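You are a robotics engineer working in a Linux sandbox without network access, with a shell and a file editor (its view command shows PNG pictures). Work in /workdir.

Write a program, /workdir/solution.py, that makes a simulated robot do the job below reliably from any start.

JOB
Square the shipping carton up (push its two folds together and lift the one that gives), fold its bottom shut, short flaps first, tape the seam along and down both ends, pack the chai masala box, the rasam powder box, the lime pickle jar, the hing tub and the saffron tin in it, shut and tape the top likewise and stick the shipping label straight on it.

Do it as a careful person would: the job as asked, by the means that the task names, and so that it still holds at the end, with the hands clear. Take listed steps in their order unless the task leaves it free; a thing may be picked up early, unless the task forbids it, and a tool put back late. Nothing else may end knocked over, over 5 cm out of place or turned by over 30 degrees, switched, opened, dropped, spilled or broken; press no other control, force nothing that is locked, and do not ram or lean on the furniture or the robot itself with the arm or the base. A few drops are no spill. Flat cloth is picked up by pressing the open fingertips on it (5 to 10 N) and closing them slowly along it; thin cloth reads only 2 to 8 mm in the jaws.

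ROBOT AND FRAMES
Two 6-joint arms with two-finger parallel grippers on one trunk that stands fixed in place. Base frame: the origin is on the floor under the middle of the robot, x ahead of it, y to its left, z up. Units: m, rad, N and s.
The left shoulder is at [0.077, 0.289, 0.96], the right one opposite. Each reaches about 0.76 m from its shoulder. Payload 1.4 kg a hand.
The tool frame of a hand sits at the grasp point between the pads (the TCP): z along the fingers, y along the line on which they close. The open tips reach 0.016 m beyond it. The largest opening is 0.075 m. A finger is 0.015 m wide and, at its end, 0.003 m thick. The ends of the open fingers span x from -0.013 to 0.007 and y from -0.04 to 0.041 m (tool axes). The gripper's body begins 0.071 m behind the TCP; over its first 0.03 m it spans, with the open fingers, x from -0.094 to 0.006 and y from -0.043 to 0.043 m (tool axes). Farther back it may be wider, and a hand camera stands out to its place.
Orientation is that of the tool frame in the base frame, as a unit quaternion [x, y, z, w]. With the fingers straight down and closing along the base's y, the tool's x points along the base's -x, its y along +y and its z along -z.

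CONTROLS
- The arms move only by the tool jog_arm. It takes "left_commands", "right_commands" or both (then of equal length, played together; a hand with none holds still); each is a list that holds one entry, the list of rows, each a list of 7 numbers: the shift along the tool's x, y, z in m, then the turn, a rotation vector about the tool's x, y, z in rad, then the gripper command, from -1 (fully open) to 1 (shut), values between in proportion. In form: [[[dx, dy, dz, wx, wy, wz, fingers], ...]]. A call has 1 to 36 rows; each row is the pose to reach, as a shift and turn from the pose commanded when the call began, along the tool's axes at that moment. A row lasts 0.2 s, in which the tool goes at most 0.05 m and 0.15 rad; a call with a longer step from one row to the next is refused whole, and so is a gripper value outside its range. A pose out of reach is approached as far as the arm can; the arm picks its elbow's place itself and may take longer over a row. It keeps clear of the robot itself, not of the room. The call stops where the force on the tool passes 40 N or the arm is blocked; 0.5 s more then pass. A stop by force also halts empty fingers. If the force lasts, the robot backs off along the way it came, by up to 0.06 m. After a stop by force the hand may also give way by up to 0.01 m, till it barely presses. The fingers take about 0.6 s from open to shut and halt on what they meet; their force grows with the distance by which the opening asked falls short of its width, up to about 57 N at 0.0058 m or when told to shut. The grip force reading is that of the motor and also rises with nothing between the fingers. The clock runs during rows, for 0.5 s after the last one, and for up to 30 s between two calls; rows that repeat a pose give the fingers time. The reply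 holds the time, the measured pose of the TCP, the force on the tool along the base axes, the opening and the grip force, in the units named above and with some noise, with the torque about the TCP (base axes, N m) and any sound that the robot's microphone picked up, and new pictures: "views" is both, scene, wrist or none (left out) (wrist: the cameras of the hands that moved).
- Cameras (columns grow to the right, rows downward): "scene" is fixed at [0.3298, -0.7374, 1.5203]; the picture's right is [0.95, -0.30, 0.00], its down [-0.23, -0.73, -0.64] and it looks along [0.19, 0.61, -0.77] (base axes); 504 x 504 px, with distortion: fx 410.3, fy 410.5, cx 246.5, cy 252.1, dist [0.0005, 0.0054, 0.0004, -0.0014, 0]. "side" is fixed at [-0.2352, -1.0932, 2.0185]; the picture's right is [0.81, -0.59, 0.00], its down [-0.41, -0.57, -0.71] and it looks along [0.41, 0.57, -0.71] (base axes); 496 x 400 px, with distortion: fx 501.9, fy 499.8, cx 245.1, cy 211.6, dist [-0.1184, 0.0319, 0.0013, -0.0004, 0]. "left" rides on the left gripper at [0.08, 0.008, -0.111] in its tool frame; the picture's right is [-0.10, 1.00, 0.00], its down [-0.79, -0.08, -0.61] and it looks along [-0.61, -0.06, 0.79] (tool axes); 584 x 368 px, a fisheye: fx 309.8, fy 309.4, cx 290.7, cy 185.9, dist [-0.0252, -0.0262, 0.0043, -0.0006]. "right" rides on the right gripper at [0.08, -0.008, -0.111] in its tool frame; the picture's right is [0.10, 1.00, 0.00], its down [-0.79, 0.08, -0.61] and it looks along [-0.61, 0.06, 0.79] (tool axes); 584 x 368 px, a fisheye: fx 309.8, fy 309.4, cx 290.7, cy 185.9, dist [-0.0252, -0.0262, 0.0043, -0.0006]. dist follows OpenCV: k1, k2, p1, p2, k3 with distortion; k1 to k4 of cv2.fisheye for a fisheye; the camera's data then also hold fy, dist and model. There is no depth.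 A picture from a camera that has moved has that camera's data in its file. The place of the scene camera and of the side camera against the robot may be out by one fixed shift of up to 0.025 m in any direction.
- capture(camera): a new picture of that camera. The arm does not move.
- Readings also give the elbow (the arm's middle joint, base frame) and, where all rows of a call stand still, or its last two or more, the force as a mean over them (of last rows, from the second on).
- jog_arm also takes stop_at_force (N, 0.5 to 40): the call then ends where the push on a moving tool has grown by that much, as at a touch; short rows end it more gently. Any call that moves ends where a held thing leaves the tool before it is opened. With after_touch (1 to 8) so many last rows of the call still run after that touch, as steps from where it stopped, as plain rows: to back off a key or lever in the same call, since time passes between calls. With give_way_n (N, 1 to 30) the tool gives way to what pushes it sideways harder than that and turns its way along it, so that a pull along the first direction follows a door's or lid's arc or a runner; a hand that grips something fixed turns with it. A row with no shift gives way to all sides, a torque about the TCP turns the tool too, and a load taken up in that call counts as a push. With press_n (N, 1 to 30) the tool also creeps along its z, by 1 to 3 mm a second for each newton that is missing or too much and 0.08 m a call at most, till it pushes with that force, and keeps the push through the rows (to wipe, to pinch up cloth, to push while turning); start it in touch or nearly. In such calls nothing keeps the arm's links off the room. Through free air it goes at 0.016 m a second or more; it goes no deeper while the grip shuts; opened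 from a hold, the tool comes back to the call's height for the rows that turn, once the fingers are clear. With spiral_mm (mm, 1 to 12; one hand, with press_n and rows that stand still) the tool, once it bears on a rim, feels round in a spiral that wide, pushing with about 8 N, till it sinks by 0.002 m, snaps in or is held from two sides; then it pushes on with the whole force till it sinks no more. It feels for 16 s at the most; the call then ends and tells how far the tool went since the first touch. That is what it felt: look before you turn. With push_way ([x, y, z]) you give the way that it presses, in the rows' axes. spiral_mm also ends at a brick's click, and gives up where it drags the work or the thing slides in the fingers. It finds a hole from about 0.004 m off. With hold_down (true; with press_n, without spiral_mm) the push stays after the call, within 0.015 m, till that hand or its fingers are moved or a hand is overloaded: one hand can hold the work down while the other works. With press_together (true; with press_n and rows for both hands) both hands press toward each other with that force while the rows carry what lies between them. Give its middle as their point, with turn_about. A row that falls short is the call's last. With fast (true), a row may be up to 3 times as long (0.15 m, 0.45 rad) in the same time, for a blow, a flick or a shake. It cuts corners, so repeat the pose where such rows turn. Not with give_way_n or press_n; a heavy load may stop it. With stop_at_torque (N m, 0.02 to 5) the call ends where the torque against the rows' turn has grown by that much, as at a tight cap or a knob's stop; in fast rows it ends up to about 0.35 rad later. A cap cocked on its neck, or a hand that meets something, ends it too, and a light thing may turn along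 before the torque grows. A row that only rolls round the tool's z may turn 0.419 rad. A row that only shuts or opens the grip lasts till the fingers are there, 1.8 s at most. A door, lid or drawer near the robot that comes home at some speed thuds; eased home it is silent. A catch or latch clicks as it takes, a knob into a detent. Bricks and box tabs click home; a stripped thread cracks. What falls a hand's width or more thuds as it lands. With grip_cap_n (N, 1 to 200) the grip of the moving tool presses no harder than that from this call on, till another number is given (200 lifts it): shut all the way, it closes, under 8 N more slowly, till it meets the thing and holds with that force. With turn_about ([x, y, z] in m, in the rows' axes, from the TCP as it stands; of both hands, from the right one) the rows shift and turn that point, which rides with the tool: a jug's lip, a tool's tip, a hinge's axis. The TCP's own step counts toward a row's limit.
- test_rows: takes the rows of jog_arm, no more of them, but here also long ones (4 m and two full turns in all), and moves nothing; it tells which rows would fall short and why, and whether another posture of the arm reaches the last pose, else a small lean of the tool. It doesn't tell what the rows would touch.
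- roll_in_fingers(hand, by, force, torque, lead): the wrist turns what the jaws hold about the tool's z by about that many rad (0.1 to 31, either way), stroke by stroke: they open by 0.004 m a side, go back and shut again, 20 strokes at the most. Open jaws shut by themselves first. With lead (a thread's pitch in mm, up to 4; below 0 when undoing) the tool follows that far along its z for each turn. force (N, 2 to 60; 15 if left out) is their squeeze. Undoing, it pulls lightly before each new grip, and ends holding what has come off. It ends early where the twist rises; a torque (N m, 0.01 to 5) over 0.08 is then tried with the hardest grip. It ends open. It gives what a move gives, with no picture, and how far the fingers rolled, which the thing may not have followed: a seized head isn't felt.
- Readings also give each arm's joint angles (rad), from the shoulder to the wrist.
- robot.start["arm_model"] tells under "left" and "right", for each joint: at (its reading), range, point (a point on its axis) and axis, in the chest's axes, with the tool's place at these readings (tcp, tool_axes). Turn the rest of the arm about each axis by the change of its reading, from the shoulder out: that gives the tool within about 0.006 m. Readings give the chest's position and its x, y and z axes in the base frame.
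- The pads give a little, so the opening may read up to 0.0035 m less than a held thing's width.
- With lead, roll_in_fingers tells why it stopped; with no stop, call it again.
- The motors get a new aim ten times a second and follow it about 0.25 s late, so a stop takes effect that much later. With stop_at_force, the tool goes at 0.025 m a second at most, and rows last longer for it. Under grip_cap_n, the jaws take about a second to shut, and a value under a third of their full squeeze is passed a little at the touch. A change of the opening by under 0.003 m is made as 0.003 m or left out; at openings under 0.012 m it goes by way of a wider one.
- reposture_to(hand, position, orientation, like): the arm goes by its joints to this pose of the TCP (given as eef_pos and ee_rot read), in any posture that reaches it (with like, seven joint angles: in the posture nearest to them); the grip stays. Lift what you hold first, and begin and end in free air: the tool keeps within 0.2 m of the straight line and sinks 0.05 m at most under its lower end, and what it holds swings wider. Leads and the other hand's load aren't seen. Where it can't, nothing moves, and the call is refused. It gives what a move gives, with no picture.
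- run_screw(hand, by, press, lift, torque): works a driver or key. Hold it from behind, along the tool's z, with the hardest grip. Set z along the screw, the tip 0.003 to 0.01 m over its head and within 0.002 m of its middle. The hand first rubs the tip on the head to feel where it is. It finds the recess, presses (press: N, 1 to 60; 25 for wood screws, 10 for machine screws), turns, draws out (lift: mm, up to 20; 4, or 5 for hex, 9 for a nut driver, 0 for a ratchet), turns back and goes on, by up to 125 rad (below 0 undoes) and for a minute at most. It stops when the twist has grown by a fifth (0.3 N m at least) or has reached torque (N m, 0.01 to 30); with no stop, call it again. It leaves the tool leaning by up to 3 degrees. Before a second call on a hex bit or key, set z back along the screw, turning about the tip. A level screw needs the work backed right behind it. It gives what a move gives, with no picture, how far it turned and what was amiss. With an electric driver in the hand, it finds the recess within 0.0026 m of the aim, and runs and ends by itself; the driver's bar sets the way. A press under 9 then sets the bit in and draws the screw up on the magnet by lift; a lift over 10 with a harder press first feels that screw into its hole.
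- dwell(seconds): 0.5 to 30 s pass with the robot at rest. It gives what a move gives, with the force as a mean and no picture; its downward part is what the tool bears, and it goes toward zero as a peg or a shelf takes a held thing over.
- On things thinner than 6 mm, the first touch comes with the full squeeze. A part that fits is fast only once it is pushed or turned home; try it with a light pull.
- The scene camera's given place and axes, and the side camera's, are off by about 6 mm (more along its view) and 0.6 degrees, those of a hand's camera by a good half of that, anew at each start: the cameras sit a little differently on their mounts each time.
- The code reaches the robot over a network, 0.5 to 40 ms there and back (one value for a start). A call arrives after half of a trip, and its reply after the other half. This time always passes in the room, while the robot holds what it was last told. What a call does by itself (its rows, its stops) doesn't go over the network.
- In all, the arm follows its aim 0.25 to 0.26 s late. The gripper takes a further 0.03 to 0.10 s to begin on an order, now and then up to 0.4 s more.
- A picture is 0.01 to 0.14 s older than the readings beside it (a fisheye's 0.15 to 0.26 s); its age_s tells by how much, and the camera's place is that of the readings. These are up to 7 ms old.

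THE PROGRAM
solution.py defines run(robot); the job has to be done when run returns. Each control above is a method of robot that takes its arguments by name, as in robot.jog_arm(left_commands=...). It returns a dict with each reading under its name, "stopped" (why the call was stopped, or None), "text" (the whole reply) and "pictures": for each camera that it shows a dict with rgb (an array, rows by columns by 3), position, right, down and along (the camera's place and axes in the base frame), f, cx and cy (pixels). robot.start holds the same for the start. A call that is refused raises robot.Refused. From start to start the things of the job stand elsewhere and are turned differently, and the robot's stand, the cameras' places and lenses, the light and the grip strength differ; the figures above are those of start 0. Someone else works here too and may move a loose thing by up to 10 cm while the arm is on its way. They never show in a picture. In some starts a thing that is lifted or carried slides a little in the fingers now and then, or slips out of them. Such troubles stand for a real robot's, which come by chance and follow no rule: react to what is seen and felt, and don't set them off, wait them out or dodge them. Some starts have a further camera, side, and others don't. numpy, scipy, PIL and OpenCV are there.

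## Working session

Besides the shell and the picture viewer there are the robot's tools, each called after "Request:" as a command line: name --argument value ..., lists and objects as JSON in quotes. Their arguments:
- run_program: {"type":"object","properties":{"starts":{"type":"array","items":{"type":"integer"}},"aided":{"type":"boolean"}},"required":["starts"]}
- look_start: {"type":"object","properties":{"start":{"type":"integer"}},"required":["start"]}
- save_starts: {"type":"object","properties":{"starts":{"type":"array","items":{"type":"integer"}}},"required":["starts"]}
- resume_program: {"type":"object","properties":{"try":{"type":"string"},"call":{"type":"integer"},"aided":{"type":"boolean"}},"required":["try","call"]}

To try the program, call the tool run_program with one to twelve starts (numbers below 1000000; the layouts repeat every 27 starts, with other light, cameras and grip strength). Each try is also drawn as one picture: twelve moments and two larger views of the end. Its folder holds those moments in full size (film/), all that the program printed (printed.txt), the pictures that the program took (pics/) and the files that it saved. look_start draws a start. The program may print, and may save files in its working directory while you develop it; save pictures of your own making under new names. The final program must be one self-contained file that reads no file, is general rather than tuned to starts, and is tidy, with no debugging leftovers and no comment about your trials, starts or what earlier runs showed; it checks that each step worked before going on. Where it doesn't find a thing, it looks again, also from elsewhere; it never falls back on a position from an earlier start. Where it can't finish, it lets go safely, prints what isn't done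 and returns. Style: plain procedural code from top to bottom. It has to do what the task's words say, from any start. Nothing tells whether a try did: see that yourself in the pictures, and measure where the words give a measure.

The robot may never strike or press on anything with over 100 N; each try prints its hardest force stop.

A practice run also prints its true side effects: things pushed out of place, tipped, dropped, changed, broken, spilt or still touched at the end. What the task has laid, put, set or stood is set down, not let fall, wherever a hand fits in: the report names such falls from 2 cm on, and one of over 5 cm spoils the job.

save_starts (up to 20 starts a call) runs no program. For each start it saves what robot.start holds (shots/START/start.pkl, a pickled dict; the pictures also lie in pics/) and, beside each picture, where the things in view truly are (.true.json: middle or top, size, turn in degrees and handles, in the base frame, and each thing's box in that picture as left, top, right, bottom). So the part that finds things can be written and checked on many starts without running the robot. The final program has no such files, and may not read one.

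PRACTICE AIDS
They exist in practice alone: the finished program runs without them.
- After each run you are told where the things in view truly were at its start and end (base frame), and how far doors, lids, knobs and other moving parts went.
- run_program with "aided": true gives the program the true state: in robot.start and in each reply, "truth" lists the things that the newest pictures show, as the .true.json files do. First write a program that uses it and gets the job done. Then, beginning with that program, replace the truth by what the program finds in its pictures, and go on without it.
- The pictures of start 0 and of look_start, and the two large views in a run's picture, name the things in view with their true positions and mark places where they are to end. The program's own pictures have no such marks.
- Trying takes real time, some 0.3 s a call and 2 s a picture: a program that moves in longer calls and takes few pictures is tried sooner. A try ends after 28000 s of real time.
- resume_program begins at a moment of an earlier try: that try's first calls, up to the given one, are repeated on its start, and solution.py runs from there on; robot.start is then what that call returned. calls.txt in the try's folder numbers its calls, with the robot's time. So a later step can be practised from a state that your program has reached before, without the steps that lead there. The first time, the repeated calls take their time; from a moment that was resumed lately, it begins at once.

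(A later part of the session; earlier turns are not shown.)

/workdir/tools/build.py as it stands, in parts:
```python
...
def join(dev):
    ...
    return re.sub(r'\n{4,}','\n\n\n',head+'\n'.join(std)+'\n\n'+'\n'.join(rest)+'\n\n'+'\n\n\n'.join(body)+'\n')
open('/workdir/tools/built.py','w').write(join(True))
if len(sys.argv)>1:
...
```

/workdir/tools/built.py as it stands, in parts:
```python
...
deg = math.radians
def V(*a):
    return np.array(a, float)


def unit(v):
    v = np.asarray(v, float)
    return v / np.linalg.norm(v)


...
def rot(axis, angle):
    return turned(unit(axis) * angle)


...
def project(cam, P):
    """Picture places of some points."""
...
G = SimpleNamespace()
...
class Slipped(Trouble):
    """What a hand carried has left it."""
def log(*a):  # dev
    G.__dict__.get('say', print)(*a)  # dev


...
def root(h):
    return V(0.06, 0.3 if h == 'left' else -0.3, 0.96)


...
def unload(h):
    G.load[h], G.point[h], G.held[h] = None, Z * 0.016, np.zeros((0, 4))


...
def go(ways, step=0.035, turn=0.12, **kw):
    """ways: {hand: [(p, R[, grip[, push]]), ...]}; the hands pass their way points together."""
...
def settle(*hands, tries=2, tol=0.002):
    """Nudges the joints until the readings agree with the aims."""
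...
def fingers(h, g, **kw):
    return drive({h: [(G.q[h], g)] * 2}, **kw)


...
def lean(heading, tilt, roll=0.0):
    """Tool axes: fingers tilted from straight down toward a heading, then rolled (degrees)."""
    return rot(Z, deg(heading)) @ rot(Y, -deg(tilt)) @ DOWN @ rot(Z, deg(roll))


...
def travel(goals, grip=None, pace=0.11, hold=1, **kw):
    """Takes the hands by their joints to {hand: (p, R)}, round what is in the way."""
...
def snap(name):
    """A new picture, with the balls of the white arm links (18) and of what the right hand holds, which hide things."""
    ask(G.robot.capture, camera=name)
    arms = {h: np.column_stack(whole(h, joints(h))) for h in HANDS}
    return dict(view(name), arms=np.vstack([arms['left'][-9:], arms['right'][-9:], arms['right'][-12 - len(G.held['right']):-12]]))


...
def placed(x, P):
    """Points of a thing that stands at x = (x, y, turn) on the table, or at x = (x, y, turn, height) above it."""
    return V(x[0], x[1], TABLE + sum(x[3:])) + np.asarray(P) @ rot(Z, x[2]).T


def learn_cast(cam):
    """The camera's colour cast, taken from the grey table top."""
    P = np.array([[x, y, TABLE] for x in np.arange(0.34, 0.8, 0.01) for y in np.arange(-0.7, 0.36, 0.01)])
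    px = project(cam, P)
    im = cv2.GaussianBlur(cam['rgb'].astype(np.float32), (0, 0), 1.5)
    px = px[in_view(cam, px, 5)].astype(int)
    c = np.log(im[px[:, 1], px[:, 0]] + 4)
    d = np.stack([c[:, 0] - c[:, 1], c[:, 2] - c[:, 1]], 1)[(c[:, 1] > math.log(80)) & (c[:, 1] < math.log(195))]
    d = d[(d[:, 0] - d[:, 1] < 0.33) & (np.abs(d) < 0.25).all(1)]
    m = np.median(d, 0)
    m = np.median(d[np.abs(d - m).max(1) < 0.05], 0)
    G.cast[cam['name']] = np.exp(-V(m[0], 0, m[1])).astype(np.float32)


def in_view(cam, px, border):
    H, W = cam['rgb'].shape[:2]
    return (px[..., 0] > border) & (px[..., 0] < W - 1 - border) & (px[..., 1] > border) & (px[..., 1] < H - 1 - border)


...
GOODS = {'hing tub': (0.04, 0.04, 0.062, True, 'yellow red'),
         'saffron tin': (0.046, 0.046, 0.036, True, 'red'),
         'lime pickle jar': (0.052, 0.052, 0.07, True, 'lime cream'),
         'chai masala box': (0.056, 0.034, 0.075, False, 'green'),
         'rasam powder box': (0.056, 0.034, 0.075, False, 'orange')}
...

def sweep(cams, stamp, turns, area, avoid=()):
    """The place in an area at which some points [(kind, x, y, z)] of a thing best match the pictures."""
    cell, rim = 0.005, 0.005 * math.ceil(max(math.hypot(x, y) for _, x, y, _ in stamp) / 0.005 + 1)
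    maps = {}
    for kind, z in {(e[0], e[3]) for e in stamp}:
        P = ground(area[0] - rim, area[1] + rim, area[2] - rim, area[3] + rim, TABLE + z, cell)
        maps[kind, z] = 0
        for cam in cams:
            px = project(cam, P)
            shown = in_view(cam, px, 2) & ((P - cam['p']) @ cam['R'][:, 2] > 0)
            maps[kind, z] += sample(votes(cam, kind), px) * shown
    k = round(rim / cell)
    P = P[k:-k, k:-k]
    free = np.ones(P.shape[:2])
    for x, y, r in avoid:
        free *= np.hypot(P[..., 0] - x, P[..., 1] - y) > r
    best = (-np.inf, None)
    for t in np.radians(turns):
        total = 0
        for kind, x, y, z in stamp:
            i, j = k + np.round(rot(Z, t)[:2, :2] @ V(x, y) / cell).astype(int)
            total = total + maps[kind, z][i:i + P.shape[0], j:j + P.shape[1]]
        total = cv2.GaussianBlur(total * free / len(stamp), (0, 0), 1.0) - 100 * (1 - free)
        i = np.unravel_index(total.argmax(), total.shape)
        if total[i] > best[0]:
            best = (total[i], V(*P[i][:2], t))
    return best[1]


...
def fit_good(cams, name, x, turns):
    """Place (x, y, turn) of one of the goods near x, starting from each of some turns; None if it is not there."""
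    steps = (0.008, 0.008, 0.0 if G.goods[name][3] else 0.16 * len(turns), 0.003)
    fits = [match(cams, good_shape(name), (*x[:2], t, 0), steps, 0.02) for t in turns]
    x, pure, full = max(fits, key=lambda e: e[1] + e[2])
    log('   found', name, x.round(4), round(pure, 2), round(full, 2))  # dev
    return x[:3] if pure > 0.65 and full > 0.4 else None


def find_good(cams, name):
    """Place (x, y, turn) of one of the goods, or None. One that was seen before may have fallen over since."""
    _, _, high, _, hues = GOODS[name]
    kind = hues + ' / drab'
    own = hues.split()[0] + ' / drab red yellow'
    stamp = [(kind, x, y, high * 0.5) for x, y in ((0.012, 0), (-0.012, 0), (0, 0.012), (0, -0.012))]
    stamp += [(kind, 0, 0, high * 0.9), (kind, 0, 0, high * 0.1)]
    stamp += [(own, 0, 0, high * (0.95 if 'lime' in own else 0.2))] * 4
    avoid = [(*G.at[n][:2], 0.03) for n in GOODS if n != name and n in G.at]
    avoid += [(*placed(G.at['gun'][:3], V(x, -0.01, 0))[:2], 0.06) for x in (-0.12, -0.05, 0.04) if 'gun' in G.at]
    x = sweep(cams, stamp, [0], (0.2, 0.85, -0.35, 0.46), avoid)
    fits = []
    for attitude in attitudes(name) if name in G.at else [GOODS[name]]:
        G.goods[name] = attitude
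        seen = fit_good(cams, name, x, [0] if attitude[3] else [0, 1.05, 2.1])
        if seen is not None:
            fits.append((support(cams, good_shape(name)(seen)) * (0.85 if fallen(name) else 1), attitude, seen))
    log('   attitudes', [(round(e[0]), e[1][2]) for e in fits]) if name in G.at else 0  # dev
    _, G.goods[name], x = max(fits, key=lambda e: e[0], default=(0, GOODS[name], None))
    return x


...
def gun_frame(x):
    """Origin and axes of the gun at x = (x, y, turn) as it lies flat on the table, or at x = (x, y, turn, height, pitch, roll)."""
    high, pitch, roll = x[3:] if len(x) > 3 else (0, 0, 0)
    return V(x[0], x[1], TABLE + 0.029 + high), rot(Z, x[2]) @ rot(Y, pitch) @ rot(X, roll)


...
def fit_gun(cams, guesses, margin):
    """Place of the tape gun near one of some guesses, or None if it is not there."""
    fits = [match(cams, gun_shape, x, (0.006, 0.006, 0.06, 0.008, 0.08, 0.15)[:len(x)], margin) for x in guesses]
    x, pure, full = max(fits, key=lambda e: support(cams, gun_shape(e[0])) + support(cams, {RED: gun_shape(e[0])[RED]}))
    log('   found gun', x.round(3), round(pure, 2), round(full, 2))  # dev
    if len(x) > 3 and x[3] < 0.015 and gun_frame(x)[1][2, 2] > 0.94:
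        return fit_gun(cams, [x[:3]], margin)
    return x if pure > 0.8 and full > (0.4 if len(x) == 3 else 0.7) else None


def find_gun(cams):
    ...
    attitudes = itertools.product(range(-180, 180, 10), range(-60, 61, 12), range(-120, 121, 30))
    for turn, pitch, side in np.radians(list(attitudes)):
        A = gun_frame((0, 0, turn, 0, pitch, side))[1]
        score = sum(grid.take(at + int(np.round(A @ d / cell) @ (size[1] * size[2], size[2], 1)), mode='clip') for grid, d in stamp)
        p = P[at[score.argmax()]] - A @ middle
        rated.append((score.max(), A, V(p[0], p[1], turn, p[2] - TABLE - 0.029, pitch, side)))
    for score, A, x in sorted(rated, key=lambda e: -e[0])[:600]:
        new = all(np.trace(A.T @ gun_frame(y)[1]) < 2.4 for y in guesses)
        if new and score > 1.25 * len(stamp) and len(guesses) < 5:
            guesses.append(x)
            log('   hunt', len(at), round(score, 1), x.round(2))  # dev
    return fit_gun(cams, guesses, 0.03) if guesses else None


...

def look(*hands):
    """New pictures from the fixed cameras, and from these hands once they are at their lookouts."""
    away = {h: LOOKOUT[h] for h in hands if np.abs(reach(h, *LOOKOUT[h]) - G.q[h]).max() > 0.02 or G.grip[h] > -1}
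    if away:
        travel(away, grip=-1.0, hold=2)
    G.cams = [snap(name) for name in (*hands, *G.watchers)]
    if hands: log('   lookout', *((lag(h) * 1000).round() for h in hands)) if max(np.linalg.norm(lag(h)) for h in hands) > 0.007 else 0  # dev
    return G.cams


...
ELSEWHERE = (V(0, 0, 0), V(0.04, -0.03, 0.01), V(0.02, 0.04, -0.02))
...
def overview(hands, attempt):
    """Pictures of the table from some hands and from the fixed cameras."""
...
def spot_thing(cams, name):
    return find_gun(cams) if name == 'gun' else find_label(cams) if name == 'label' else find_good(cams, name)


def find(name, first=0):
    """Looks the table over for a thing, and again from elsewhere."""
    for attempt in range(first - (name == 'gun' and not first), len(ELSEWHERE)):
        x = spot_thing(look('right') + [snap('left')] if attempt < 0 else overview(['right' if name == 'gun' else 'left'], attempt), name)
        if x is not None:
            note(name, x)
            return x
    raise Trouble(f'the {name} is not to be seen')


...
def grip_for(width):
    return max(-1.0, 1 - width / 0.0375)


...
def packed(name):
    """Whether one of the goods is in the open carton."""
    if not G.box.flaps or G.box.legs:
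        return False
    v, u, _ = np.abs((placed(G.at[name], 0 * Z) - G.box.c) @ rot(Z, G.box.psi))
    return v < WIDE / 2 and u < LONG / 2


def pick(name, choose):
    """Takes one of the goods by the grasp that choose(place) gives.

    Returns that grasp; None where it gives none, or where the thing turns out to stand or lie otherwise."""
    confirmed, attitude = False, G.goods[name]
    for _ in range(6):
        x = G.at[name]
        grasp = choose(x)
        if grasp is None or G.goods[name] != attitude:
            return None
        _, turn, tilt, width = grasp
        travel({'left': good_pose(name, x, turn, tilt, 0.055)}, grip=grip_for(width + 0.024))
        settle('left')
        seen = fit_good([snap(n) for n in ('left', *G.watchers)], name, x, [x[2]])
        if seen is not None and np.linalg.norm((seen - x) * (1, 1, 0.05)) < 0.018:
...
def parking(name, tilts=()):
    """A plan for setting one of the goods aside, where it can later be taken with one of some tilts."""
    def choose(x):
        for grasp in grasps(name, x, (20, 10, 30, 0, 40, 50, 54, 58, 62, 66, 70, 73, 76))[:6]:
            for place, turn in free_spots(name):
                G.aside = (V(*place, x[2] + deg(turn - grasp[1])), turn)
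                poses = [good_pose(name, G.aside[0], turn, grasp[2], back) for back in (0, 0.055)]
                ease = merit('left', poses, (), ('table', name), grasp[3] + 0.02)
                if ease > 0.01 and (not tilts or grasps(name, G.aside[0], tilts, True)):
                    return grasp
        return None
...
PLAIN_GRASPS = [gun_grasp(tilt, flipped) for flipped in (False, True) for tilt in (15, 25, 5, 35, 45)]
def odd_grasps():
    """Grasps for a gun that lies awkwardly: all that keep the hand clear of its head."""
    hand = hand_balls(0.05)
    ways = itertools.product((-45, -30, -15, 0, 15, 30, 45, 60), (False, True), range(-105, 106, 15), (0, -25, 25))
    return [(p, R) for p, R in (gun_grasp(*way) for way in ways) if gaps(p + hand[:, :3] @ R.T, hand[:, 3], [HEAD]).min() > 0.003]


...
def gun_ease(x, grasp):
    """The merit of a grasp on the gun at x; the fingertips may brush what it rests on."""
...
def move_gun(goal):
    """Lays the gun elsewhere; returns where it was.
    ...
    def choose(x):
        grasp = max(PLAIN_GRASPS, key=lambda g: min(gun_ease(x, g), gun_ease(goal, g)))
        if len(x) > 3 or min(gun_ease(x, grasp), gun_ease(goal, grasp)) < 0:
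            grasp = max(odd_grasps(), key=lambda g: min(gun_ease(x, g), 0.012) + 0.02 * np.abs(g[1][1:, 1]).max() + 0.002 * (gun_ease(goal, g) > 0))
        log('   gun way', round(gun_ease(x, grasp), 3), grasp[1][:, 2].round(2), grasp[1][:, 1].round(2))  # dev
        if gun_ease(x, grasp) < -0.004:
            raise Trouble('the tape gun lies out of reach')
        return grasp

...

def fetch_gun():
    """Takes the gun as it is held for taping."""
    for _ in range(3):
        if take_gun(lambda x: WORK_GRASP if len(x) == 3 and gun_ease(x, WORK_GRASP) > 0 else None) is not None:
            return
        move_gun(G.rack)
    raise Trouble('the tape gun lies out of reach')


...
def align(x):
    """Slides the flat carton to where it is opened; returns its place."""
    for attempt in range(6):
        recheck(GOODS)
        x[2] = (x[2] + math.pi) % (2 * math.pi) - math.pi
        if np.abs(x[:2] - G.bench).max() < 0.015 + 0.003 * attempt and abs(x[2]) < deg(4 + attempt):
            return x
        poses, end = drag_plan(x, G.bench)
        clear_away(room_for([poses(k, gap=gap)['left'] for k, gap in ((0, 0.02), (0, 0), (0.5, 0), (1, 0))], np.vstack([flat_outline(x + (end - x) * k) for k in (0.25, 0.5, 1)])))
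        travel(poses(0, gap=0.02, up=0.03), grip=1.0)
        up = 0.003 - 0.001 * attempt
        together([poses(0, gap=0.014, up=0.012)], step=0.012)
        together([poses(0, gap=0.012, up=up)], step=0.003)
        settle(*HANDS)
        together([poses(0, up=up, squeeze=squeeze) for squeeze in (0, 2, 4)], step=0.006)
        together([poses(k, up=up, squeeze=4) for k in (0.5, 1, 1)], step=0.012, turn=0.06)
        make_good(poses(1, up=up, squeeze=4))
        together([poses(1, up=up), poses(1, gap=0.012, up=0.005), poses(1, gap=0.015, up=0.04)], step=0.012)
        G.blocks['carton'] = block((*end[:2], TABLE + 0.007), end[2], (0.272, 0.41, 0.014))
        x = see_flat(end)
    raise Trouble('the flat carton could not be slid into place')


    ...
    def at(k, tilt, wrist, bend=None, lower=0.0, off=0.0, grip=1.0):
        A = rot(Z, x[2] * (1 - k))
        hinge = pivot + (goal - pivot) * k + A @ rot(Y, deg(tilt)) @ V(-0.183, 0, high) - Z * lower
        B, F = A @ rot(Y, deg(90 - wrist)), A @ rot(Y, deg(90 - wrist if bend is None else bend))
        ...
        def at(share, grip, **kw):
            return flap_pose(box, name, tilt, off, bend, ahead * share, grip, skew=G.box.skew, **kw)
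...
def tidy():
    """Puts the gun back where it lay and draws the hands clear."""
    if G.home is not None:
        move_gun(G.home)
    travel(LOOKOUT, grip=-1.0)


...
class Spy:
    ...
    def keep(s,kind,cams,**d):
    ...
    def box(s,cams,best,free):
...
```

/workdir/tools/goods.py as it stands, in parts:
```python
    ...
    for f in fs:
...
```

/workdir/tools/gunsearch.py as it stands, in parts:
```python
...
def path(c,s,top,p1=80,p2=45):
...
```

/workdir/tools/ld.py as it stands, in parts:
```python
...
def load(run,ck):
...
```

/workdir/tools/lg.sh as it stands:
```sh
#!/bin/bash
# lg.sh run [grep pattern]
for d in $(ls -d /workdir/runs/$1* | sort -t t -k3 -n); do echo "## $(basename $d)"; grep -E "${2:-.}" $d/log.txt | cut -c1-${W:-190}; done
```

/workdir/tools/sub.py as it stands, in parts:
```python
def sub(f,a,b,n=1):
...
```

```bash
cd /workdir; cat > /tmp/e.py <<'EOF'
import sys; sys.path.insert(0,'/workdir/tools')
from sub import *
sub('things.py','''def sweep(cams, stamp, turns, area, avoid=()):
    """The place in an area at which some points [(kind, x, y, z)] of a thing best match the pictures."""''','''def sweep(cams, stamp, turns, area, avoid=(), alike=()):
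    """The place in an area at which some points [(kind, x, y, z)] of a thing best match the pictures.

    It is outside the circles to avoid; lines of sight that meet the balls round things that look alike do not count."""''')
sub('things.py','''            px = project(cam, P)
            shown = in_view(cam, px, 2) & ((P - cam['p']) @ cam['R'][:, 2] > 0)
            maps[kind, z] +=''','''            px, rays = project(cam, P), P - cam['p']
            shown = in_view(cam, px, 2) & (rays @ cam['R'][:, 2] > 0)
            for middle, r in alike:
                shown &= np.linalg.norm(np.cross(rays, middle - cam['p']), axis=-1) > r * np.linalg.norm(rays, axis=-1)
            maps[kind, z] +=''')
sub('things.py','''    x = sweep(cams, stamp, [0], (0.2, 0.85, -0.35, 0.46), avoid)
''','''    alike = [(placed(G.at[n], Z * 0.6 * G.goods[n][2]), 0.034) for n in GOODS if n != name and n in G.at and hues in GOODS[n][4]]
    x = sweep(cams, stamp, [0], (0.2, 0.85, -0.35, 0.46), avoid, alike)
''')
sub('things.py',"return x[:3] if pure > 0.65 and full > 0.4 else None","return x[:3] if pure > 0.65 and full > 0.4 and abs(x[3]) < 0.018 else None")
sub('things.py',"return x if pure > 0.8 and full > (0.4 if len(x) == 3 else 0.7) else None","return x if (pure > 0.8 and full > 0.4 if len(x) == 3 else pure > 0.85 and full > 0.7) else None")
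sub('things.py',"score > 1.25 * len(stamp)","score > 1.35 * len(stamp)")
sub('scene.py','''    """Looks the table over for a thing, and again from elsewhere."""
    for attempt in range(first - (name == 'gun' and not first), len(ELSEWHERE)):
        x = spot_thing(look('right') + [snap('left')] if attempt < 0 else overview(['right' if name == 'gun' else 'left'], attempt), name)
''','''    """Looks the table over for a thing, and again from elsewhere; the goods are also sought in the open carton."""
    for attempt in range(first - (name == 'gun' and not first), len(ELSEWHERE)):
        x = spot_thing(look('right') + [snap('left')] if attempt < 0 else overview(['right' if name == 'gun' else 'left'], attempt), name)
        if x is None and name in GOODS and stands_open():
            travel({'left': (G.box.c + V(-0.01, -0.03, 0.15), lean(-15, 30, 150))}, hold=2)
            x = find_good([snap('left')], name)
''')
sub('carton.py','''def look(*hands):''','''def stands_open():
    """Whether the carton stands on its shut bottom."""
    return bool(G.box.flaps) and not G.box.legs


def look(*hands):''')
sub('handling.py','''    if not G.box.flaps or G.box.legs:
        return False
    v, u, _''','''    if not stands_open():
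        return False
    v, u, _''')
sub('handling.py',"range(-105, 106, 15), (0, -25, 25))","range(-105, 106, 15), (0, -12, 12, -25, 25))")
sub('handling.py','''    for _ in range(6):
        x = G.at['gun'] if 'gun' in G.at else find('gun')''','''    for attempt in range(6):
        x = G.at['gun'] if 'gun' in G.at else find('gun', attempt % 2)''')
sub('handling.py','''    def choose(x):
        grasp = max(PLAIN_GRASPS,''','''    def worth(x, grasp):
        jaws = grasp[1][:, 1]
        square, level = np.abs(jaws[1:]).max(), 1 - abs(gun_frame(x)[1][2] @ jaws)
        return min(gun_ease(x, grasp), 0.012) + 0.02 * square + 0.006 * level + 0.002 * (gun_ease(goal, grasp) > 0)

    def choose(x):
        grasp = max(PLAIN_GRASPS,''')
sub('handling.py',"key=lambda g: min(gun_ease(x, g), 0.012) + 0.02 * np.abs(g[1][1:, 1]).max() + 0.002 * (gun_ease(goal, g) > 0))","key=lambda g: worth(x, g))")
sub('handling.py','''def fetch_gun():''','''def within_reach(x):
    """A place for the gun at x, or as little nearer and turned as lets the hand lay it flat there."""
    inward = unit(root('right')[:2] - x[:2])
    places = [x[:3] + k * V(*inward * 0.005, deg(turn)) for k in range(7) for turn in (-2.5, 2.5)]
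    return max(places, key=lambda place: min(0.015, max(gun_ease(place, grasp) for grasp in PLAIN_GRASPS)))


def fetch_gun():''')
sub('job.py',"        move_gun(G.home)","        move_gun(within_reach(G.home))")
EOF
python3 /tmp/e.py; python3 tools/build.py; cat > /tmp/t3.py <<'EOF'
import sys,re,os; sys.path.insert(0,'/workdir/tools')
from ld import *
import built as B
load('125_start134','surveyed')
np.set_printoptions(precision=3,suppress=True,linewidth=200)
x=G.at['gun']; print(x,within_reach(x))
class Stop(Exception): pass
def tg(choose):
    for x in XS:
        t=time.time()
        try: choose(V(*x)); print(x,round(time.time()-t,1),'s')
        except Trouble as e: print(x,e)
    raise Stop
XS=[x,x+V(.01,-.01,.05),x+V(-.01,.01,-.05),(0.707,-0.311,1.694),(0.415,-0.482,1.4,0.027,-0.426,-1.581),(0.598,-0.291,2.482,0.016,-0.404,-1.585)]
B.take_gun=tg
del G.blocks['carton']
try: move_gun(G.rack)
except Stop: pass
EOF
python3 /tmp/t3.py; sed -n 30,45p tools/test_things.py
```

```text
[ 0.623 -0.61   0.586] [ 0.601 -0.598  0.368]
   gun way 0.023 [ 0.69 -0.33 -0.64] [ 0.21  0.94 -0.25]
[ 0.623 -0.61   0.586] 0.9 s
   gun way 0.019 [ 0.69 -0.33 -0.64] [ 0.21  0.94 -0.25]
[ 0.633 -0.62   0.636] 1.0 s
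   gun way 0.025 [ 0.64 -0.3  -0.71] [0.42 0.91 0.  ]
[ 0.613 -0.6    0.536] 0.8 s
   gun way 0.019 [ 0.   -0.87 -0.5 ] [ 0.   -0.5   0.87]
(0.707, -0.311, 1.694) 0.8 s
   gun way 0.019 [-0.26  0.97 -0.  ] [ 0. -0. -1.]
(0.415, -0.482, 1.4, 0.027, -0.426, -1.581) 0.9 s
   gun way 0.017 [-0.5   0.22 -0.84] [ 0.   -0.97 -0.26]
(0.598, -0.291, 2.482, 0.016, -0.404, -1.585) 0.8 s
        if x is not None: G.at[n]=x
    out.append(err(find_label(cams),'shipping label',360,90))
    lf=find_leaflet(cams); e0=find_edge(cams,0,.22,.40,(-.72,.32)); e1=find_edge(cams,1,.52,.3,(.36,.8)); e2=find_edge(cams,1,-.95,-.65,(.36,.8))
    print(f.split('/')[3][9:],' | '.join(out),'|',lf.round(3),'%.3f %.3f %.3f'%(e0,e1,e2),'%.1fs'%(time.time()-t0))
    continue
    P=ground(.15,1.0,-.95,.55,TABLE,.0035)[::-1,::-1]; im=[]
    for c in d['cams'][0:1]+d['cams'][3:6]:
        px=project(c,P).astype(np.float32); a=cv2.remap(c['rgb'][...,::-1].copy(),px[...,0],px[...,1],cv2.INTER_LINEAR).astype(float); a[a.max(2)<45]=np.nan; im.append(a)
    im=np.nan_to_num(np.nanmean(im,0)).astype(np.uint8); to=lambda p:(int((.55-p[1])/.0035),int((1-p[0])/.0035))
    im[to((e0,0))[1],::3]=(0,255,0); im[::3,to((0,e1))[0]]=(0,255,0); im[::3,to((0,e2))[0]]=(0,255,0); cv2.line(im,to(placed(lf,V(0,-.21,0))),to(placed(lf,V(0,.21,0))),(0,0,255)); ims.append(im)
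  if ims: cv2.imwrite('/workdir/v/a.png',grid(ims,4))
```

```bash
cd /workdir; cat > tools/test_goods.py <<'EOF'
"""Offline check of find_good on saved overview pictures, with and without the side camera."""
import sys; sys.path.insert(0,'/workdir/tools')
from built import *
def true_flat(T):
    b=T['shipping carton back wall']; l=T['shipping carton left wall']
    u=unit((V(*l['centre'])-V(*b['centre']))*V(1,1,0)); c=V(*b['centre'])+u*0.085
    return V(c[0],c[1],math.atan2(u[1],u[0])-math.pi/2)
Q=[]; G.say=lambda *a: Q.append(a)
for f in sorted(sum((glob.glob(f'/workdir/runs/{p}*/d_over*.pkl') for p in sys.argv[1:]),[])):
  for side in (1,0):
    d=pickle.load(open(f,'rb')); G.cast=d['cast']; G.level={}; G.at={}; G.goods=dict(GOODS); T=d['T']
    tf,fl=d['fr'] if 'fr' in d else (true_flat(T),d['flat']); dy=(fl[2]-tf[2]+math.pi)%(2*math.pi)-math.pi
    if not side and not any(c['name']=='side' for c in d['cams']): continue
    cams=[c for c in d['cams'] if c['name']!='side' or side]; out=[]
    for n in GOODS:
        x=find_good(cams,n); q=f'{Q[-1][2][3]*1e3:.0f}/{Q[-1][-1]:.2f}'
        if x is None: out.append('NONE '+q); continue
        G.at[n]=x
        e=(x[:2]-(fl[:2]+(rot(Z,dy)@V(*(V(*T[n]['centre'][:2])-tf[:2]),0))[:2]))*1e3 if n in T else V(0,0)
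        out.append(f'{e[0]:.0f},{e[1]:.0f} {q}')
    print(f.split('/')[3],side,' | '.join(out))
EOF
time python3 tools/test_goods.py 079 125
```

```text
079_start0 1 5,-2 0/0.78 | 5,-3 1/0.89 | 2,-3 1/0.70 | 6,-2 -2/0.62 | 5,-1 -1/0.77
079_start0 0 5,-2 0/0.78 | 5,-3 1/0.89 | 2,-2 1/0.70 | 6,-2 -3/0.62 | 5,-1 -1/0.77
079_start1 1 6,-5 5/0.78 | 7,-5 1/0.83 | 5,-4 5/0.69 | 4,-4 2/0.65 | 7,-3 -1/0.82
079_start1 0 6,-6 3/0.78 | 7,-5 -0/0.83 | 5,-4 4/0.70 | 4,-5 1/0.61 | 7,-3 -1/0.82
079_start10 1 6,-4 -2/0.82 | 6,-5 -1/0.76 | 3,-4 -1/0.92 | 3,-3 0/0.60 | 7,-4 -2/0.78
079_start10 0 6,-4 -2/0.82 | 8,-6 -3/0.77 | 4,-4 -2/0.93 | 3,-4 -2/0.60 | 8,-4 -2/0.78
079_start11 1 4,-4 -0/0.79 | 2,-4 1/0.80 | 5,-3 -3/0.76 | 2,-3 -2/0.59 | 3,-4 2/0.75
079_start11 0 4,-4 0/0.79 | 2,-4 1/0.80 | 5,-3 -3/0.76 | 2,-4 -3/0.59 | 3,-4 3/0.75
079_start12 1 3,-0 -4/0.80 | 4,-2 -1/0.78 | 3,-1 -4/0.77 | 4,0 -6/0.71 | 3,1 -4/0.67
079_start12 0 3,-1 -5/0.80 | 4,-1 -1/0.78 | 4,-1 -4/0.78 | 4,0 -6/0.71 | 4,1 -6/0.68
079_start2 1 6,-2 -2/0.76 | 5,-4 -2/0.89 | 5,-3 -0/0.72 | 5,-2 -3/0.71 | 7,-2 -5/0.75
079_start2 0 6,-2 -2/0.76 | 6,-4 -3/0.91 | 5,-3 -1/0.72 | 6,-2 -4/0.71 | 7,-2 -5/0.75
079_start3 1 2,-5 -1/0.61 | 1,-5 2/0.83 | 2,-5 -1/0.84 | -0,-4 -2/0.62 | 3,-4 -3/0.81
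079_start3 0 2,-5 -1/0.62 | 1,-5 2/0.83 | 2,-5 -1/0.84 | -0,-3 -3/0.62 | 3,-4 -3/0.81
079_start4 1 3,0 -6/0.79 | 0,-6 -4/0.82 | 3,0 -0/0.93 | 3,-1 -7/0.78 | 2,0 -5/0.86
079_start4 0 3,-0 -6/0.79 | 1,-5 -5/0.82 | 3,0 -0/0.94 | 3,-1 -8/0.78 | 2,0 -6/0.86
079_start6 1 4,-1 -4/0.78 | 4,-2 -2/0.82 | 1,-1 3/0.81 | 4,-0 -4/0.75 | 4,-2 -4/0.77
079_start6 0 4,-1 -3/0.78 | 4,-2 -2/0.82 | 1,-2 3/0.81 | 4,-0 -4/0.74 | 4,-2 -4/0.77
079_start7 1 6,-3 -1/0.78 | 6,-2 0/0.78 | 3,-2 -0/0.68 | 3,-2 0/0.63 | 4,-3 2/0.74
079_start7 0 6,-3 -2/0.78 | 6,-2 0/0.78 | 4,-2 -1/0.69 | 4,-2 -1/0.63 | 4,-3 2/0.74
079_start8 1 1,-3 -1/0.77 | 0,-5 1/0.82 | -1,-5 0/0.75 | -1,-4 -2/0.72 | 0,-3 -2/0.77
079_start8 0 1,-3 -2/0.77 | 0,-5 1/0.82 | -1,-5 0/0.75 | -1,-4 -2/0.72 | -0,-3 -3/0.77
079_start9 1 4,-3 -3/0.77 | 4,-5 -3/0.88 | 3,-3 -4/0.69 | 4,-3 -6/0.80 | 5,-3 -7/0.73
079_start9 0 4,-3 -4/0.78 | 4,-4 -3/0.88 | 4,-3 -5/0.69 | 4,-3 -6/0.80 | 5,-3 -8/0.74
125_start134 1 2,-1 0/0.78 | 2,-3 -1/0.80 | 2,-1 -2/0.73 | 2,-0 -3/0.66 | 4,-1 -3/0.67
125_start134 0 2,-1 0/0.78 | 2,-3 -1/0.80 | 2,-1 -2/0.73 | 2,-1 -3/0.66 | 4,-1 -3/0.67
real	0m40.778s
user	0m39.133s
sys	0m0.563s
```

```bash
cd /workdir; cat > /tmp/expB.py <<'EOF'

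_ov=overview
def overview(hands,attempt):
    cams=_ov(hands,attempt); G.spy.keep('over',cams); return cams
_sv=survey
def survey():
    _sv(); G.drops={0:1,3:2} if abs(G.at['hing tub'][1]-.388)<.015 else {}; G.n_put=0
_put=put
def put(way,out):
    if len(way)==4 and G.box.flaps:
        k,G.n_put=G.n_put,G.n_put+1
        if k in G.drops:
            name,_,_,width=G.carried
            travel({'left':way[0]}); settle('left'); go({'left':way[:G.drops[k]]},step=0.015)
            fingers('left',grip_for(width+0.012),grip_cap_n=200); unload('left'); log('== DROPPED',name)
            raise Slipped('test')
    return _put(way,out)
EOF
python3 tools/build.py "last=10" /tmp/expB.py; python3 tools/dry.py 3 | head -3
```

```text
3 [ 0.445 -0.3  ] [ 0.428 -0.115] 734s | 0:grip_gun/r handle-13, 4:grip_gun/r handle-13, 8:grip_gun/r handle-13, 8:roll_top/r mast2, 10:grip_gun/r handle-13 | eased 3:fold_short/r=5
         clear 0.020552395076725266 0.031122547185221495
         gun way 0.025 [ 0.42  0.   -0.91] [0. 1. 0.]
```

Request:
run_program --starts '[134,125,126,40]' --aided true

```text
start 134: the program ran to its end; ended at 1065 s after 621 calls; force stops 0; side effects: none; picture: runs/126_start134/film.png
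truly, at the start (base frame, m): shipping carton middle [0.522, -0.152, 0.742], turned -76.0 degrees; chai masala box middle [0.434, 0.143, 0.777], turned 140.0 degrees; shipping carton inside top [0.478, -0.163, 0.828], turned -76.0 degrees; rasam powder box middle [0.557, 0.305, 0.777], turned -79.0 degrees; lime pickle jar middle [0.482, 0.296, 0.775], turned 158.0 degrees; hing tub middle [0.522, 0.029, 0.771], turned 75.0 degrees; saffron tin middle [0.634, 0.293, 0.758], turned 16.0 degrees; shipping label middle [0.679, 0.086, 0.815], turned -109.0 degrees; shipping carton left bottom flap middle [0.426, -0.139, 0.749], turned to 0.0 degrees (shut 90.0, open 0.0); shipping carton front bottom flap middle [0.43, -0.174, 0.742], turned to 0.0 degrees (shut 90.0, open 0.0); shipping carton left wall middle [0.513, -0.118, 0.749], turned to 2.0 degrees (shut 90.0, open 0.0); shipping carton back bottom flap middle [0.47, -0.34, 0.752], turned to 0.0 degrees (shut 90.0, open 0.0); shipping carton left top flap middle [0.601, -0.097, 0.749], turned to 0.0 degrees (shut 90.0, open 0.0); shipping carton front top flap middle [0.613, -0.13, 0.742], turned to 0.0 degrees (shut 90.0, open 0.0); shipping carton right bottom flap middle [0.482, -0.373, 0.745], turned to -0.0 degrees (shut 90.0, open 0.0)
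truly, at the end (base frame, m): shipping carton middle [0.477, -0.077, 0.792], turned -46.0 degrees; shipping label middle [0.448, -0.104, 0.845], turned -132.0 degrees; shipping carton back top flap middle [0.386, -0.17, 0.843], turned to 89.9 degrees (shut 90.0, open 0.0); shipping carton back wall middle [0.355, -0.2, 0.792], turned to 91.1 degrees (shut 90.0, open 0.0); shipping carton left top flap middle [0.361, -0.082, 0.839], turned to 89.8 degrees (shut 90.0, open 0.0); shipping carton left wall middle [0.33, -0.051, 0.792], turned to 88.9 degrees (shut 90.0, open 0.0); shipping carton right top flap middle [0.47, -0.195, 0.839], turned to 89.8 degrees (shut 90.0, open 0.0); shipping carton front top flap middle [0.446, -0.107, 0.843], turned to 90.1 degrees (shut 90.0, open 0.0); shipping carton back bottom flap middle [0.386, -0.17, 0.742], turned to 90.0 degrees (shut 90.0, open 0.0); shipping carton right wall middle [0.501, -0.226, 0.792], turned to 88.9 degrees (shut 90.0, open 0.0)
truly, parts that move: shipping carton left bottom flap turns from 90 (shut) to 0 (open) degrees: 0 at the start, 0 to 95.9 on the way, 89.7 at the end; shipping carton front bottom flap turns from 90 (shut) to 0 (open) degrees: 0 at the start, -1.4 to 90.3 on the way, 90 at the end; shipping carton left wall turns from 90 (shut) to 0 (open) degrees: 2 at the start, 2 to 105.7 on the way, 88.9 at the end; shipping carton back bottom flap turns from 90 (shut) to 0 (open) degrees: 0 at the start, -25.5 to 90.3 on the way, 90 at the end; shipping carton left top flap turns from 90 (shut) to 0 (open) degrees: 0 at the start, -1.5 to 96.2 on the way, 89.8 at the end; shipping carton front top flap turns from 90 (shut) to 0 (open) degrees: 0 at the start, -1 to 90.3 on the way, 90.1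 at the end; shipping carton right bottom flap turns from 90 (shut) to 0 (open) degrees: -0 at the start, -0.2 to 99.6 on the way, 89.7 at the end; shipping carton back wall turns from 90 (shut) to 0 (open) degrees: 178 at the start, 45 to 178 on the way, 91.1 at the end

start 125: the program ran to its end; ended at 1063 s after 635 calls; force stops 0; side effects: none; picture: runs/126_start125/film.png
truly, at the start (base frame, m): shipping carton middle [0.451, -0.165, 0.742], turned -67.0 degrees; chai masala box middle [0.356, 0.124, 0.777], turned -73.0 degrees; shipping carton inside top [0.41, -0.182, 0.828], turned -67.0 degrees; rasam powder box middle [0.526, 0.302, 0.777], turned 135.0 degrees; lime pickle jar middle [0.367, 0.036, 0.775], turned -138.0 degrees; hing tub middle [0.449, 0.101, 0.771], turned 145.0 degrees; saffron tin middle [0.481, 0.192, 0.758], turned -58.0 degrees; shipping label middle [0.658, 0.091, 0.815], turned -110.0 degrees; shipping carton left bottom flap middle [0.354, -0.168, 0.749], turned to 0.0 degrees (shut 90.0, open 0.0); shipping carton front bottom flap middle [0.364, -0.202, 0.742], turned to 0.0 degrees (shut 90.0, open 0.0); shipping carton left wall middle [0.437, -0.133, 0.749], turned to 2.0 degrees (shut 90.0, open 0.0); shipping carton left top flap middle [0.52, -0.098, 0.749], turned to 0.0 degrees (shut 90.0, open 0.0); shipping carton front top flap middle [0.537, -0.128, 0.742], turned to 0.0 degrees (shut 90.0, open 0.0); shipping carton back bottom flap middle [0.431, -0.358, 0.752], turned to 0.0 degrees (shut 90.0, open 0.0); shipping carton back wall middle [0.517, -0.321, 0.752], turned to 178.0 degrees (shut 90.0, open 0.0); shipping carton right bottom flap middle [0.448, -0.389, 0.745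], turned to -0.0 degrees (shut 90.0, open 0.0)
truly, at the end (base frame, m): shipping carton middle [0.471, -0.081, 0.792], turned -50.0 degrees; shipping label middle [0.43, -0.108, 0.845], turned -140.0 degrees; shipping carton back top flap middle [0.368, -0.161, 0.843], turned to 90.0 degrees (shut 90.0, open 0.0); shipping carton back wall middle [0.334, -0.188, 0.792], turned to 88.6 degrees (shut 90.0, open 0.0); shipping carton left top flap middle [0.352, -0.075, 0.839], turned to 89.9 degrees (shut 90.0, open 0.0); shipping carton left wall middle [0.325, -0.041, 0.792], turned to 91.4 degrees (shut 90.0, open 0.0); shipping carton right top flap middle [0.454, -0.195, 0.839], turned to 89.9 degrees (shut 90.0, open 0.0); shipping carton front top flap middle [0.438, -0.108, 0.843], turned to 90.1 degrees (shut 90.0, open 0.0); shipping carton back bottom flap middle [0.368, -0.161, 0.742], turned to 90.0 degrees (shut 90.0, open 0.0); shipping carton right wall middle [0.48, -0.229, 0.792], turned to 91.4 degrees (shut 90.0, open 0.0)
truly, parts that move: shipping carton left bottom flap turns from 90 (shut) to 0 (open) degrees: 0 at the start, 0 to 95.5 on the way, 89.7 at the end; shipping carton front bottom flap turns from 90 (shut) to 0 (open) degrees: 0 at the start, -1.5 to 90.3 on the way, 90 at the end; shipping carton left wall turns from 90 (shut) to 0 (open) degrees: 2 at the start, 2 to 100.4 on the way, 91.4 at the end; shipping carton left top flap turns from 90 (shut) to 0 (open) degrees: 0 at the start, -0.1 to 93.6 on the way, 89.9 at the end; shipping carton front top flap turns from 90 (shut) to 0 (open) degrees: 0 at the start, -0.1 to 90.3 on the way, 90.1 at the end; shipping carton back bottom flap turns from 90 (shut) to 0 (open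) degrees: 0 at the start, -26.9 to 90.3 on the way, 90 at the end; shipping carton back wall turns from 90 (shut) to 0 (open) degrees: 178 at the start, 45 to 178 on the way, 88.6 at the end; shipping carton right bottom flap turns from 90 (shut) to 0 (open) degrees: -0 at the start, -0.3 to 98.7 on the way, 89.7 at the end

start 126: the program ran to its end; ended at 1092 s after 646 calls; force stops 0; side effects: none; picture: runs/126_start126/film.png
truly, at the start (base frame, m): chai masala box middle [0.392, 0.247, 0.777], turned 151.0 degrees; shipping carton inside top [0.483, -0.155, 0.828], turned -90.0 degrees; rasam powder box middle [0.392, 0.019, 0.777], turned 162.0 degrees; lime pickle jar middle [0.472, 0.004, 0.775], turned 107.0 degrees; hing tub middle [0.582, 0.17, 0.771], turned -5.0 degrees; saffron tin middle [0.402, 0.167, 0.758], turned 94.0 degrees; shipping label middle [0.653, 0.09, 0.815], turned -90.0 degrees; shipping carton left bottom flap middle [0.438, -0.12, 0.749], turned to 0.0 degrees (shut 90.0, open 0.0); shipping carton front bottom flap middle [0.434, -0.155, 0.742], turned to 0.0 degrees (shut 90.0, open 0.0); shipping carton back bottom flap middle [0.434, -0.325, 0.752], turned to 0.0 degrees (shut 90.0, open 0.0); shipping carton left wall middle [0.528, -0.12, 0.749], turned to 2.0 degrees (shut 90.0, open 0.0); shipping carton right bottom flap middle [0.438, -0.36, 0.745], turned to -0.0 degrees (shut 90.0, open 0.0); shipping carton back wall middle [0.528, -0.325, 0.752], turned to 178.0 degrees (shut 90.0, open 0.0); shipping carton right wall middle [0.528, -0.36, 0.745], turned to 2.0 degrees (shut 90.0, open 0.0); shipping carton left top flap middle [0.618, -0.12, 0.749], turned to 0.0 degrees (shut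 90.0, open 0.0); shipping carton front top flap middle [0.622, -0.155, 0.742], turned to 0.0 degrees (shut 90.0, open 0.0)
truly, at the end (base frame, m): shipping carton middle [0.496, -0.058, 0.792], turned -46.0 degrees; shipping label middle [0.46, -0.091, 0.845], turned -136.0 degrees; shipping carton left top flap middle [0.379, -0.061, 0.839], turned to 89.9 degrees (shut 90.0, open 0.0); shipping carton left wall middle [0.35, -0.03, 0.792], turned to 89.8 degrees (shut 90.0, open 0.0); shipping carton back wall middle [0.371, -0.178, 0.792], turned to 90.2 degrees (shut 90.0, open 0.0); shipping carton back top flap middle [0.402, -0.149, 0.843], turned to 89.9 degrees (shut 90.0, open 0.0); shipping carton front top flap middle [0.465, -0.088, 0.843], turned to 90.2 degrees (shut 90.0, open 0.0); shipping carton right top flap middle [0.488, -0.175, 0.839], turned to 89.9 degrees (shut 90.0, open 0.0); shipping carton back bottom flap middle [0.402, -0.149, 0.742], turned to 90.0 degrees (shut 90.0, open 0.0); shipping carton right wall middle [0.518, -0.207, 0.792], turned to 89.8 degrees (shut 90.0, open 0.0)
truly, parts that move: shipping carton left bottom flap turns from 90 (shut) to 0 (open) degrees: 0 at the start, 0 to 95.8 on the way, 89.7 at the end; shipping carton front bottom flap turns from 90 (shut) to 0 (open) degrees: 0 at the start, -1.5 to 90.3 on the way, 90 at the end; shipping carton back bottom flap turns from 90 (shut) to 0 (open) degrees: 0 at the start, -22 to 90.3 on the way, 90 at the end; shipping carton left wall turns from 90 (shut) to 0 (open) degrees: 2 at the start, 2 to 104.5 on the way, 89.8 at the end; shipping carton right bottom flap turns from 90 (shut) to 0 (open) degrees: -0 at the start, -0.5 to 101 on the way, 89.7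 at the end; shipping carton back wall turns from 90 (shut) to 0 (open) degrees: 178 at the start, 45 to 178 on the way, 90.2 at the end; shipping carton right wall turns from 90 (shut) to 0 (open) degrees: 2 at the start, 2 to 135 on the way, 89.8 at the end; shipping carton left top flap turns from 90 (shut) to 0 (open) degrees: 0 at the start, 0 to 94.8 on the way, 89.9 at the end

start 40: the program ran to its end; ended at 1089 s after 635 calls; force stops 0; side effects: order saffron was dropped, not set down; order chai was dropped, not set down; chai masala box was let fall 11 cm into its place; picture: runs/126_start40/film.png
truly, at the start (base frame, m): shipping carton middle [0.452, -0.146, 0.742], turned 10.0 degrees; chai masala box middle [0.435, 0.307, 0.777], turned 125.0 degrees; shipping carton inside top [0.46, -0.19, 0.828], turned 10.0 degrees; rasam powder box middle [0.522, 0.064, 0.777], turned 114.0 degrees; lime pickle jar middle [0.397, 0.071, 0.775], turned 130.0 degrees; hing tub middle [0.418, 0.388, 0.771], turned -164.0 degrees; saffron tin middle [0.57, 0.365, 0.758], turned 71.0 degrees; shipping label middle [0.642, 0.146, 0.815], turned -82.0 degrees; shipping carton left wall middle [0.418, -0.152, 0.749], turned to 2.0 degrees (shut 90.0, open 0.0); shipping carton left top flap middle [0.402, -0.064, 0.749], turned to 0.0 degrees (shut 90.0, open 0.0); shipping carton left bottom flap middle [0.433, -0.241, 0.749], turned to 0.0 degrees (shut 90.0, open 0.0); shipping carton front top flap middle [0.436, -0.054, 0.742], turned to 0.0 degrees (shut 90.0, open 0.0); shipping carton front bottom flap middle [0.468, -0.239, 0.742], turned to 0.0 degrees (shut 90.0, open 0.0); shipping carton back wall middle [0.62, -0.118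, 0.752], turned to 178.0 degrees (shut 90.0, open 0.0); shipping carton back top flap middle [0.604, -0.025, 0.752], turned to 0.0 degrees (shut 90.0, open 0.0); shipping carton back bottom flap middle [0.635, -0.21, 0.752], turned to 0.0 degrees (shut 90.0, open 0.0)
truly, at the end (base frame, m): shipping carton middle [0.481, -0.072, 0.792], turned -51.0 degrees; shipping label middle [0.441, -0.098, 0.845], turned -139.0 degrees; shipping carton left top flap middle [0.366, -0.066, 0.839], turned to 89.8 degrees (shut 90.0, open 0.0); shipping carton left wall middle [0.338, -0.033, 0.792], turned to 88.8 degrees (shut 90.0, open 0.0); shipping carton back top flap middle [0.381, -0.156, 0.843], turned to 89.9 degrees (shut 90.0, open 0.0); shipping carton back wall middle [0.347, -0.183, 0.792], turned to 91.2 degrees (shut 90.0, open 0.0); shipping carton right top flap middle [0.463, -0.19, 0.839], turned to 89.8 degrees (shut 90.0, open 0.0); shipping carton front top flap middle [0.447, -0.099, 0.843], turned to 90.1 degrees (shut 90.0, open 0.0); shipping carton back bottom flap middle [0.381, -0.156, 0.742], turned to 90.0 degrees (shut 90.0, open 0.0); shipping carton right wall middle [0.49, -0.223, 0.792], turned to 88.8 degrees (shut 90.0, open 0.0)
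truly, parts that move: shipping carton left wall turns from 90 (shut) to 0 (open) degrees: 2 at the start, 2 to 100.1 on the way, 88.8 at the end; shipping carton left top flap turns from 90 (shut) to 0 (open) degrees: 0 at the start, -1.9 to 95.7 on the way, 89.8 at the end; shipping carton left bottom flap turns from 90 (shut) to 0 (open) degrees: 0 at the start, 0 to 99 on the way, 89.7 at the end; shipping carton front top flap turns from 90 (shut) to 0 (open) degrees: 0 at the start, -0.3 to 90.3 on the way, 90.1 at the end; shipping carton front bottom flap turns from 90 (shut) to 0 (open) degrees: 0 at the start, -1.5 to 90.2 on the way, 90 at the end; shipping carton back wall turns from 90 (shut) to 0 (open) degrees: 178 at the start, 45 to 178 on the way, 91.2 at the end; shipping carton back top flap turns from 90 (shut) to 0 (open) degrees: 0 at the start, -0.5 to 90.3 on the way, 89.9 at the end; shipping carton back bottom flap turns from 90 (shut) to 0 (open) degrees: 0 at the start, -26.3 to 90.3 on the way, 90 at the end
```

```bash
cd /workdir; W=150 tools/lg.sh 126 'TROUBLE|CRASH|stopped|thud|refused|route|laid|gone|label (vuz)' | grep -v "row 6"; sed -n '/DROPPED/,/== 7/p' runs/126_start40/log.txt | grep -E "DROP|found|attit|err|put|righting" | cut -c1-130 | head -40; grep -E "gun" runs/126_start134/log.txt | grep -v "hunt\|true-model" | cut -c1-130 | sed -n '3,12p;$p'; tail -12 runs/126_start134/log.txt | cut -c1-140; python3 tools/goods.py 126 | tail -4
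```

```text
## 126_start40
[271 479s]    laid True +++    +++++++++++++++++++++++++++++++-    ++++++++++++++++++++++
[330 592s]    >> heard: thud
[347 622s]    >> the left forearm leant on something, up to 16 N | stopped in row 2 (left hand): the arm was blocked; the commanded pose is now the [-
[405 702s]    >> heard: thud
[563 969s]    laid True +++++++++++++++++++++++++++++++++++++++ +++++++++++++++++++++++++
[619 1062s]      label vuz [40.  6. 53.] turn 2 tilt 0
## 126_start125
[284 483s]    laid True -+++++++++++++++++++++++++++++++++++++- +++++++++++++++++++++++++
[561 950s]    laid True +++++   +++++++++++++++++++++++++++++++ +  ++++++++++++++++++++++
[616 1036s]      label vuz [38.  3. 53.] turn 0 tilt 0
## 126_start126
[286 482s]    laid True -++     ++++++++++++++++++++++++++++++-    ++++++++++++++++++++++
[576 978s]    laid True ++     ++++++++++++++++++++++++++++++++    ++++++++++++++++++++++
[631 1068s]      label vuz [38.  2. 53.] turn 0 tilt 0
## 126_start134
[243 437s]    laid True        +++++++++++++++++++++++++++++++-    ++++++++++++++++++++++
[546 945s]    laid True +++  ++++++++++++++++++++++++++++++++++   +++++++++++++++++++++++
[602 1037s]      label vuz [47.  2. 53.] turn 4 tilt 0
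[330 592s] == DROPPED saffron tin
[339 606s]    found saffron tin [ 0.3598 -0.165   0.     -0.    ] 0 0
[339 606s]    found saffron tin [ 0.3598 -0.165   0.0116 -0.    ] 0 0
[339 606s]    attitudes []
[341 613s]    found saffron tin [ 0.4277 -0.1907  0.      0.0035] 1 0.86
[341 613s]    found saffron tin [ 0.4269 -0.1904 -0.1798  0.0056] 1 0.85
[341 613s]    attitudes [(1185, 0.036), (916, 0.046)]
[344 613s]    box [ 0.422 -0.117] -4 0.99/0.98 err [-2.  1.] 0 | 
[350 622s]    found hing tub [0.4207 0.3944 0.     0.0022] 0.99 0.81
[350 622s]      err hing tub [3. 3.]  tilt 0
[364 646s]    put hing tub 0.039 [ 2. -0. -2.] 0
[366 650s]      err hing tub [-1. -3.]  tilt 0
[369 650s]    box [ 0.422 -0.117] -3 0.99/0.98 err [-2.  2.] 1 | 
[373 656s]    found lime pickle jar [0.4906 0.2007 0.2966 0.001 ] 0.99 0.77
[373 656s]      err lime pickle jar [ 4. -0.]  tilt 0
[386 676s]    put lime pickle jar 0.0514 [-1.  2. -2.] 0
[388 680s]      err lime pickle jar [ 2. -7.]  tilt 5
[391 680s]    box [ 0.422 -0.113] -4 1.00/0.98 err [-2.  3.] 1 | 
[397 688s]    found chai masala box [ 0.4396  0.3081  2.1518 -0.0027] 0.95 0.62
[397 688s]      err chai masala box [ 4. -0.] -1 tilt 0
[405 702s] == DROPPED chai masala box
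[414 715s]    found chai masala box [ 0.4764 -0.0985  1.4996  0.0004] 0.94 0.51
[414 715s]    found chai masala box [ 0.4842 -0.0978  1.8217  0.0059] 0.94 0.43
[414 715s]    found chai masala box [ 0.4784 -0.1121 -0.5748  0.0012] 0.94 0.63
[414 715s]    attitudes [(1056, 0.075), (883, 0.056), (834, 0.034)]
[417 715s]    box [ 0.422 -0.113] -4 0.99/0.98 err [-2.  3.] 1 | 
[421 720s]    found rasam powder box [ 0.3585  0.2396 -3.3553 -0.0005] 0.99 0.88
[421 720s]      err rasam powder box [ 4. -0.] -1 tilt 0
[433 739s]    put rasam powder box 0.0331 [ 0. -2.  1.] 0
[435 743s]      err rasam powder box [ 2. -4.] 0 tilt 0
[438 743s]    box [ 0.422 -0.113] -4 0.99/0.99 err [-2.  2.] 1 | 
[27 53s]      err gun [-1.  2.] 0 tilt 0
[27 53s]    gun way 0.017 [ 0.71 -0.18 -0.68] [ 0.    0.97 -0.26]
[33 67s]    found gun [ 0.609 -0.612  0.551] 0.95 0.83
[33 67s]      err gun [-13.  -2.] -2 tilt 0
[36 72s]    gripped gun 0.0219 51.3
[37 74s]    lifted gun 0.0218
[44 83s]      err gun [-11.  -6.] 1 tilt 0
[175 321s]    found gun [ 0.439 -0.605  0.509] 0.99 0.78
[175 321s]      err gun [-2. -0.] 0 tilt 0
[178 325s]    gripped gun 0.0218 51
[620 1060s]      err gun [-4. -1.] -1 tilt 0
[602 1037s]    label seen [49. -0.] 3.8 0.9897 0.801
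[602 1037s]      label vuz [47.  2. 53.] turn 4 tilt 0
[602 1037s] == ckpt 10 call 602 00:10:17 cpu 48
[602 1037s] == 10 putting the tape gun back
[602 1037s]    gun way 0.025 [ 0.71  0.   -0.71] [0. 1. 0.]
[608 1045s]    found gun [ 0.434 -0.607  0.503] 0.97 0.86
[608 1045s]      err gun [-6.  0.] 0 tilt 0
[612 1050s]    gripped gun 0.0219 50.7
[613 1052s]    lifted gun 0.0218
[613 1052s]    to [ 0.59 -0.6   0.38] 0.021
[620 1060s]      err gun [-4. -1.] -1 tilt 0
[621 1065s] == ckpt 11 call 621 00:10:45 cpu 49
34/ck_7 hing  [-27, -87, 38] t0 y16 | saffr [27, -87, 25] t0 y-80 | lime  [1, -28, 41] t7 y-83 | chai  [34, 77, 45] t0 y85 | rasam [-27, 80, 45] t0 y-89
## /126_start40
0/ck_11 hing  [-67, -31, 38] t0 y-57 | saffr [-28, -59, 25] t0 y-17 | lime  [-2, -7, 41] t5 y36 | chai  [61, -8, 46] t36 y27 | rasam [50, 84, 45] t0 y50
40/ck_7 hing  [-36, -82, 38] t0 y-14 | saffr [11, -75, 25] t0 y27 | lime  [-4, -21, 41] t5 y80 | chai  [43, 21, 46] t35 y70 | rasam [-28, 81, 45] t0 y-86
```

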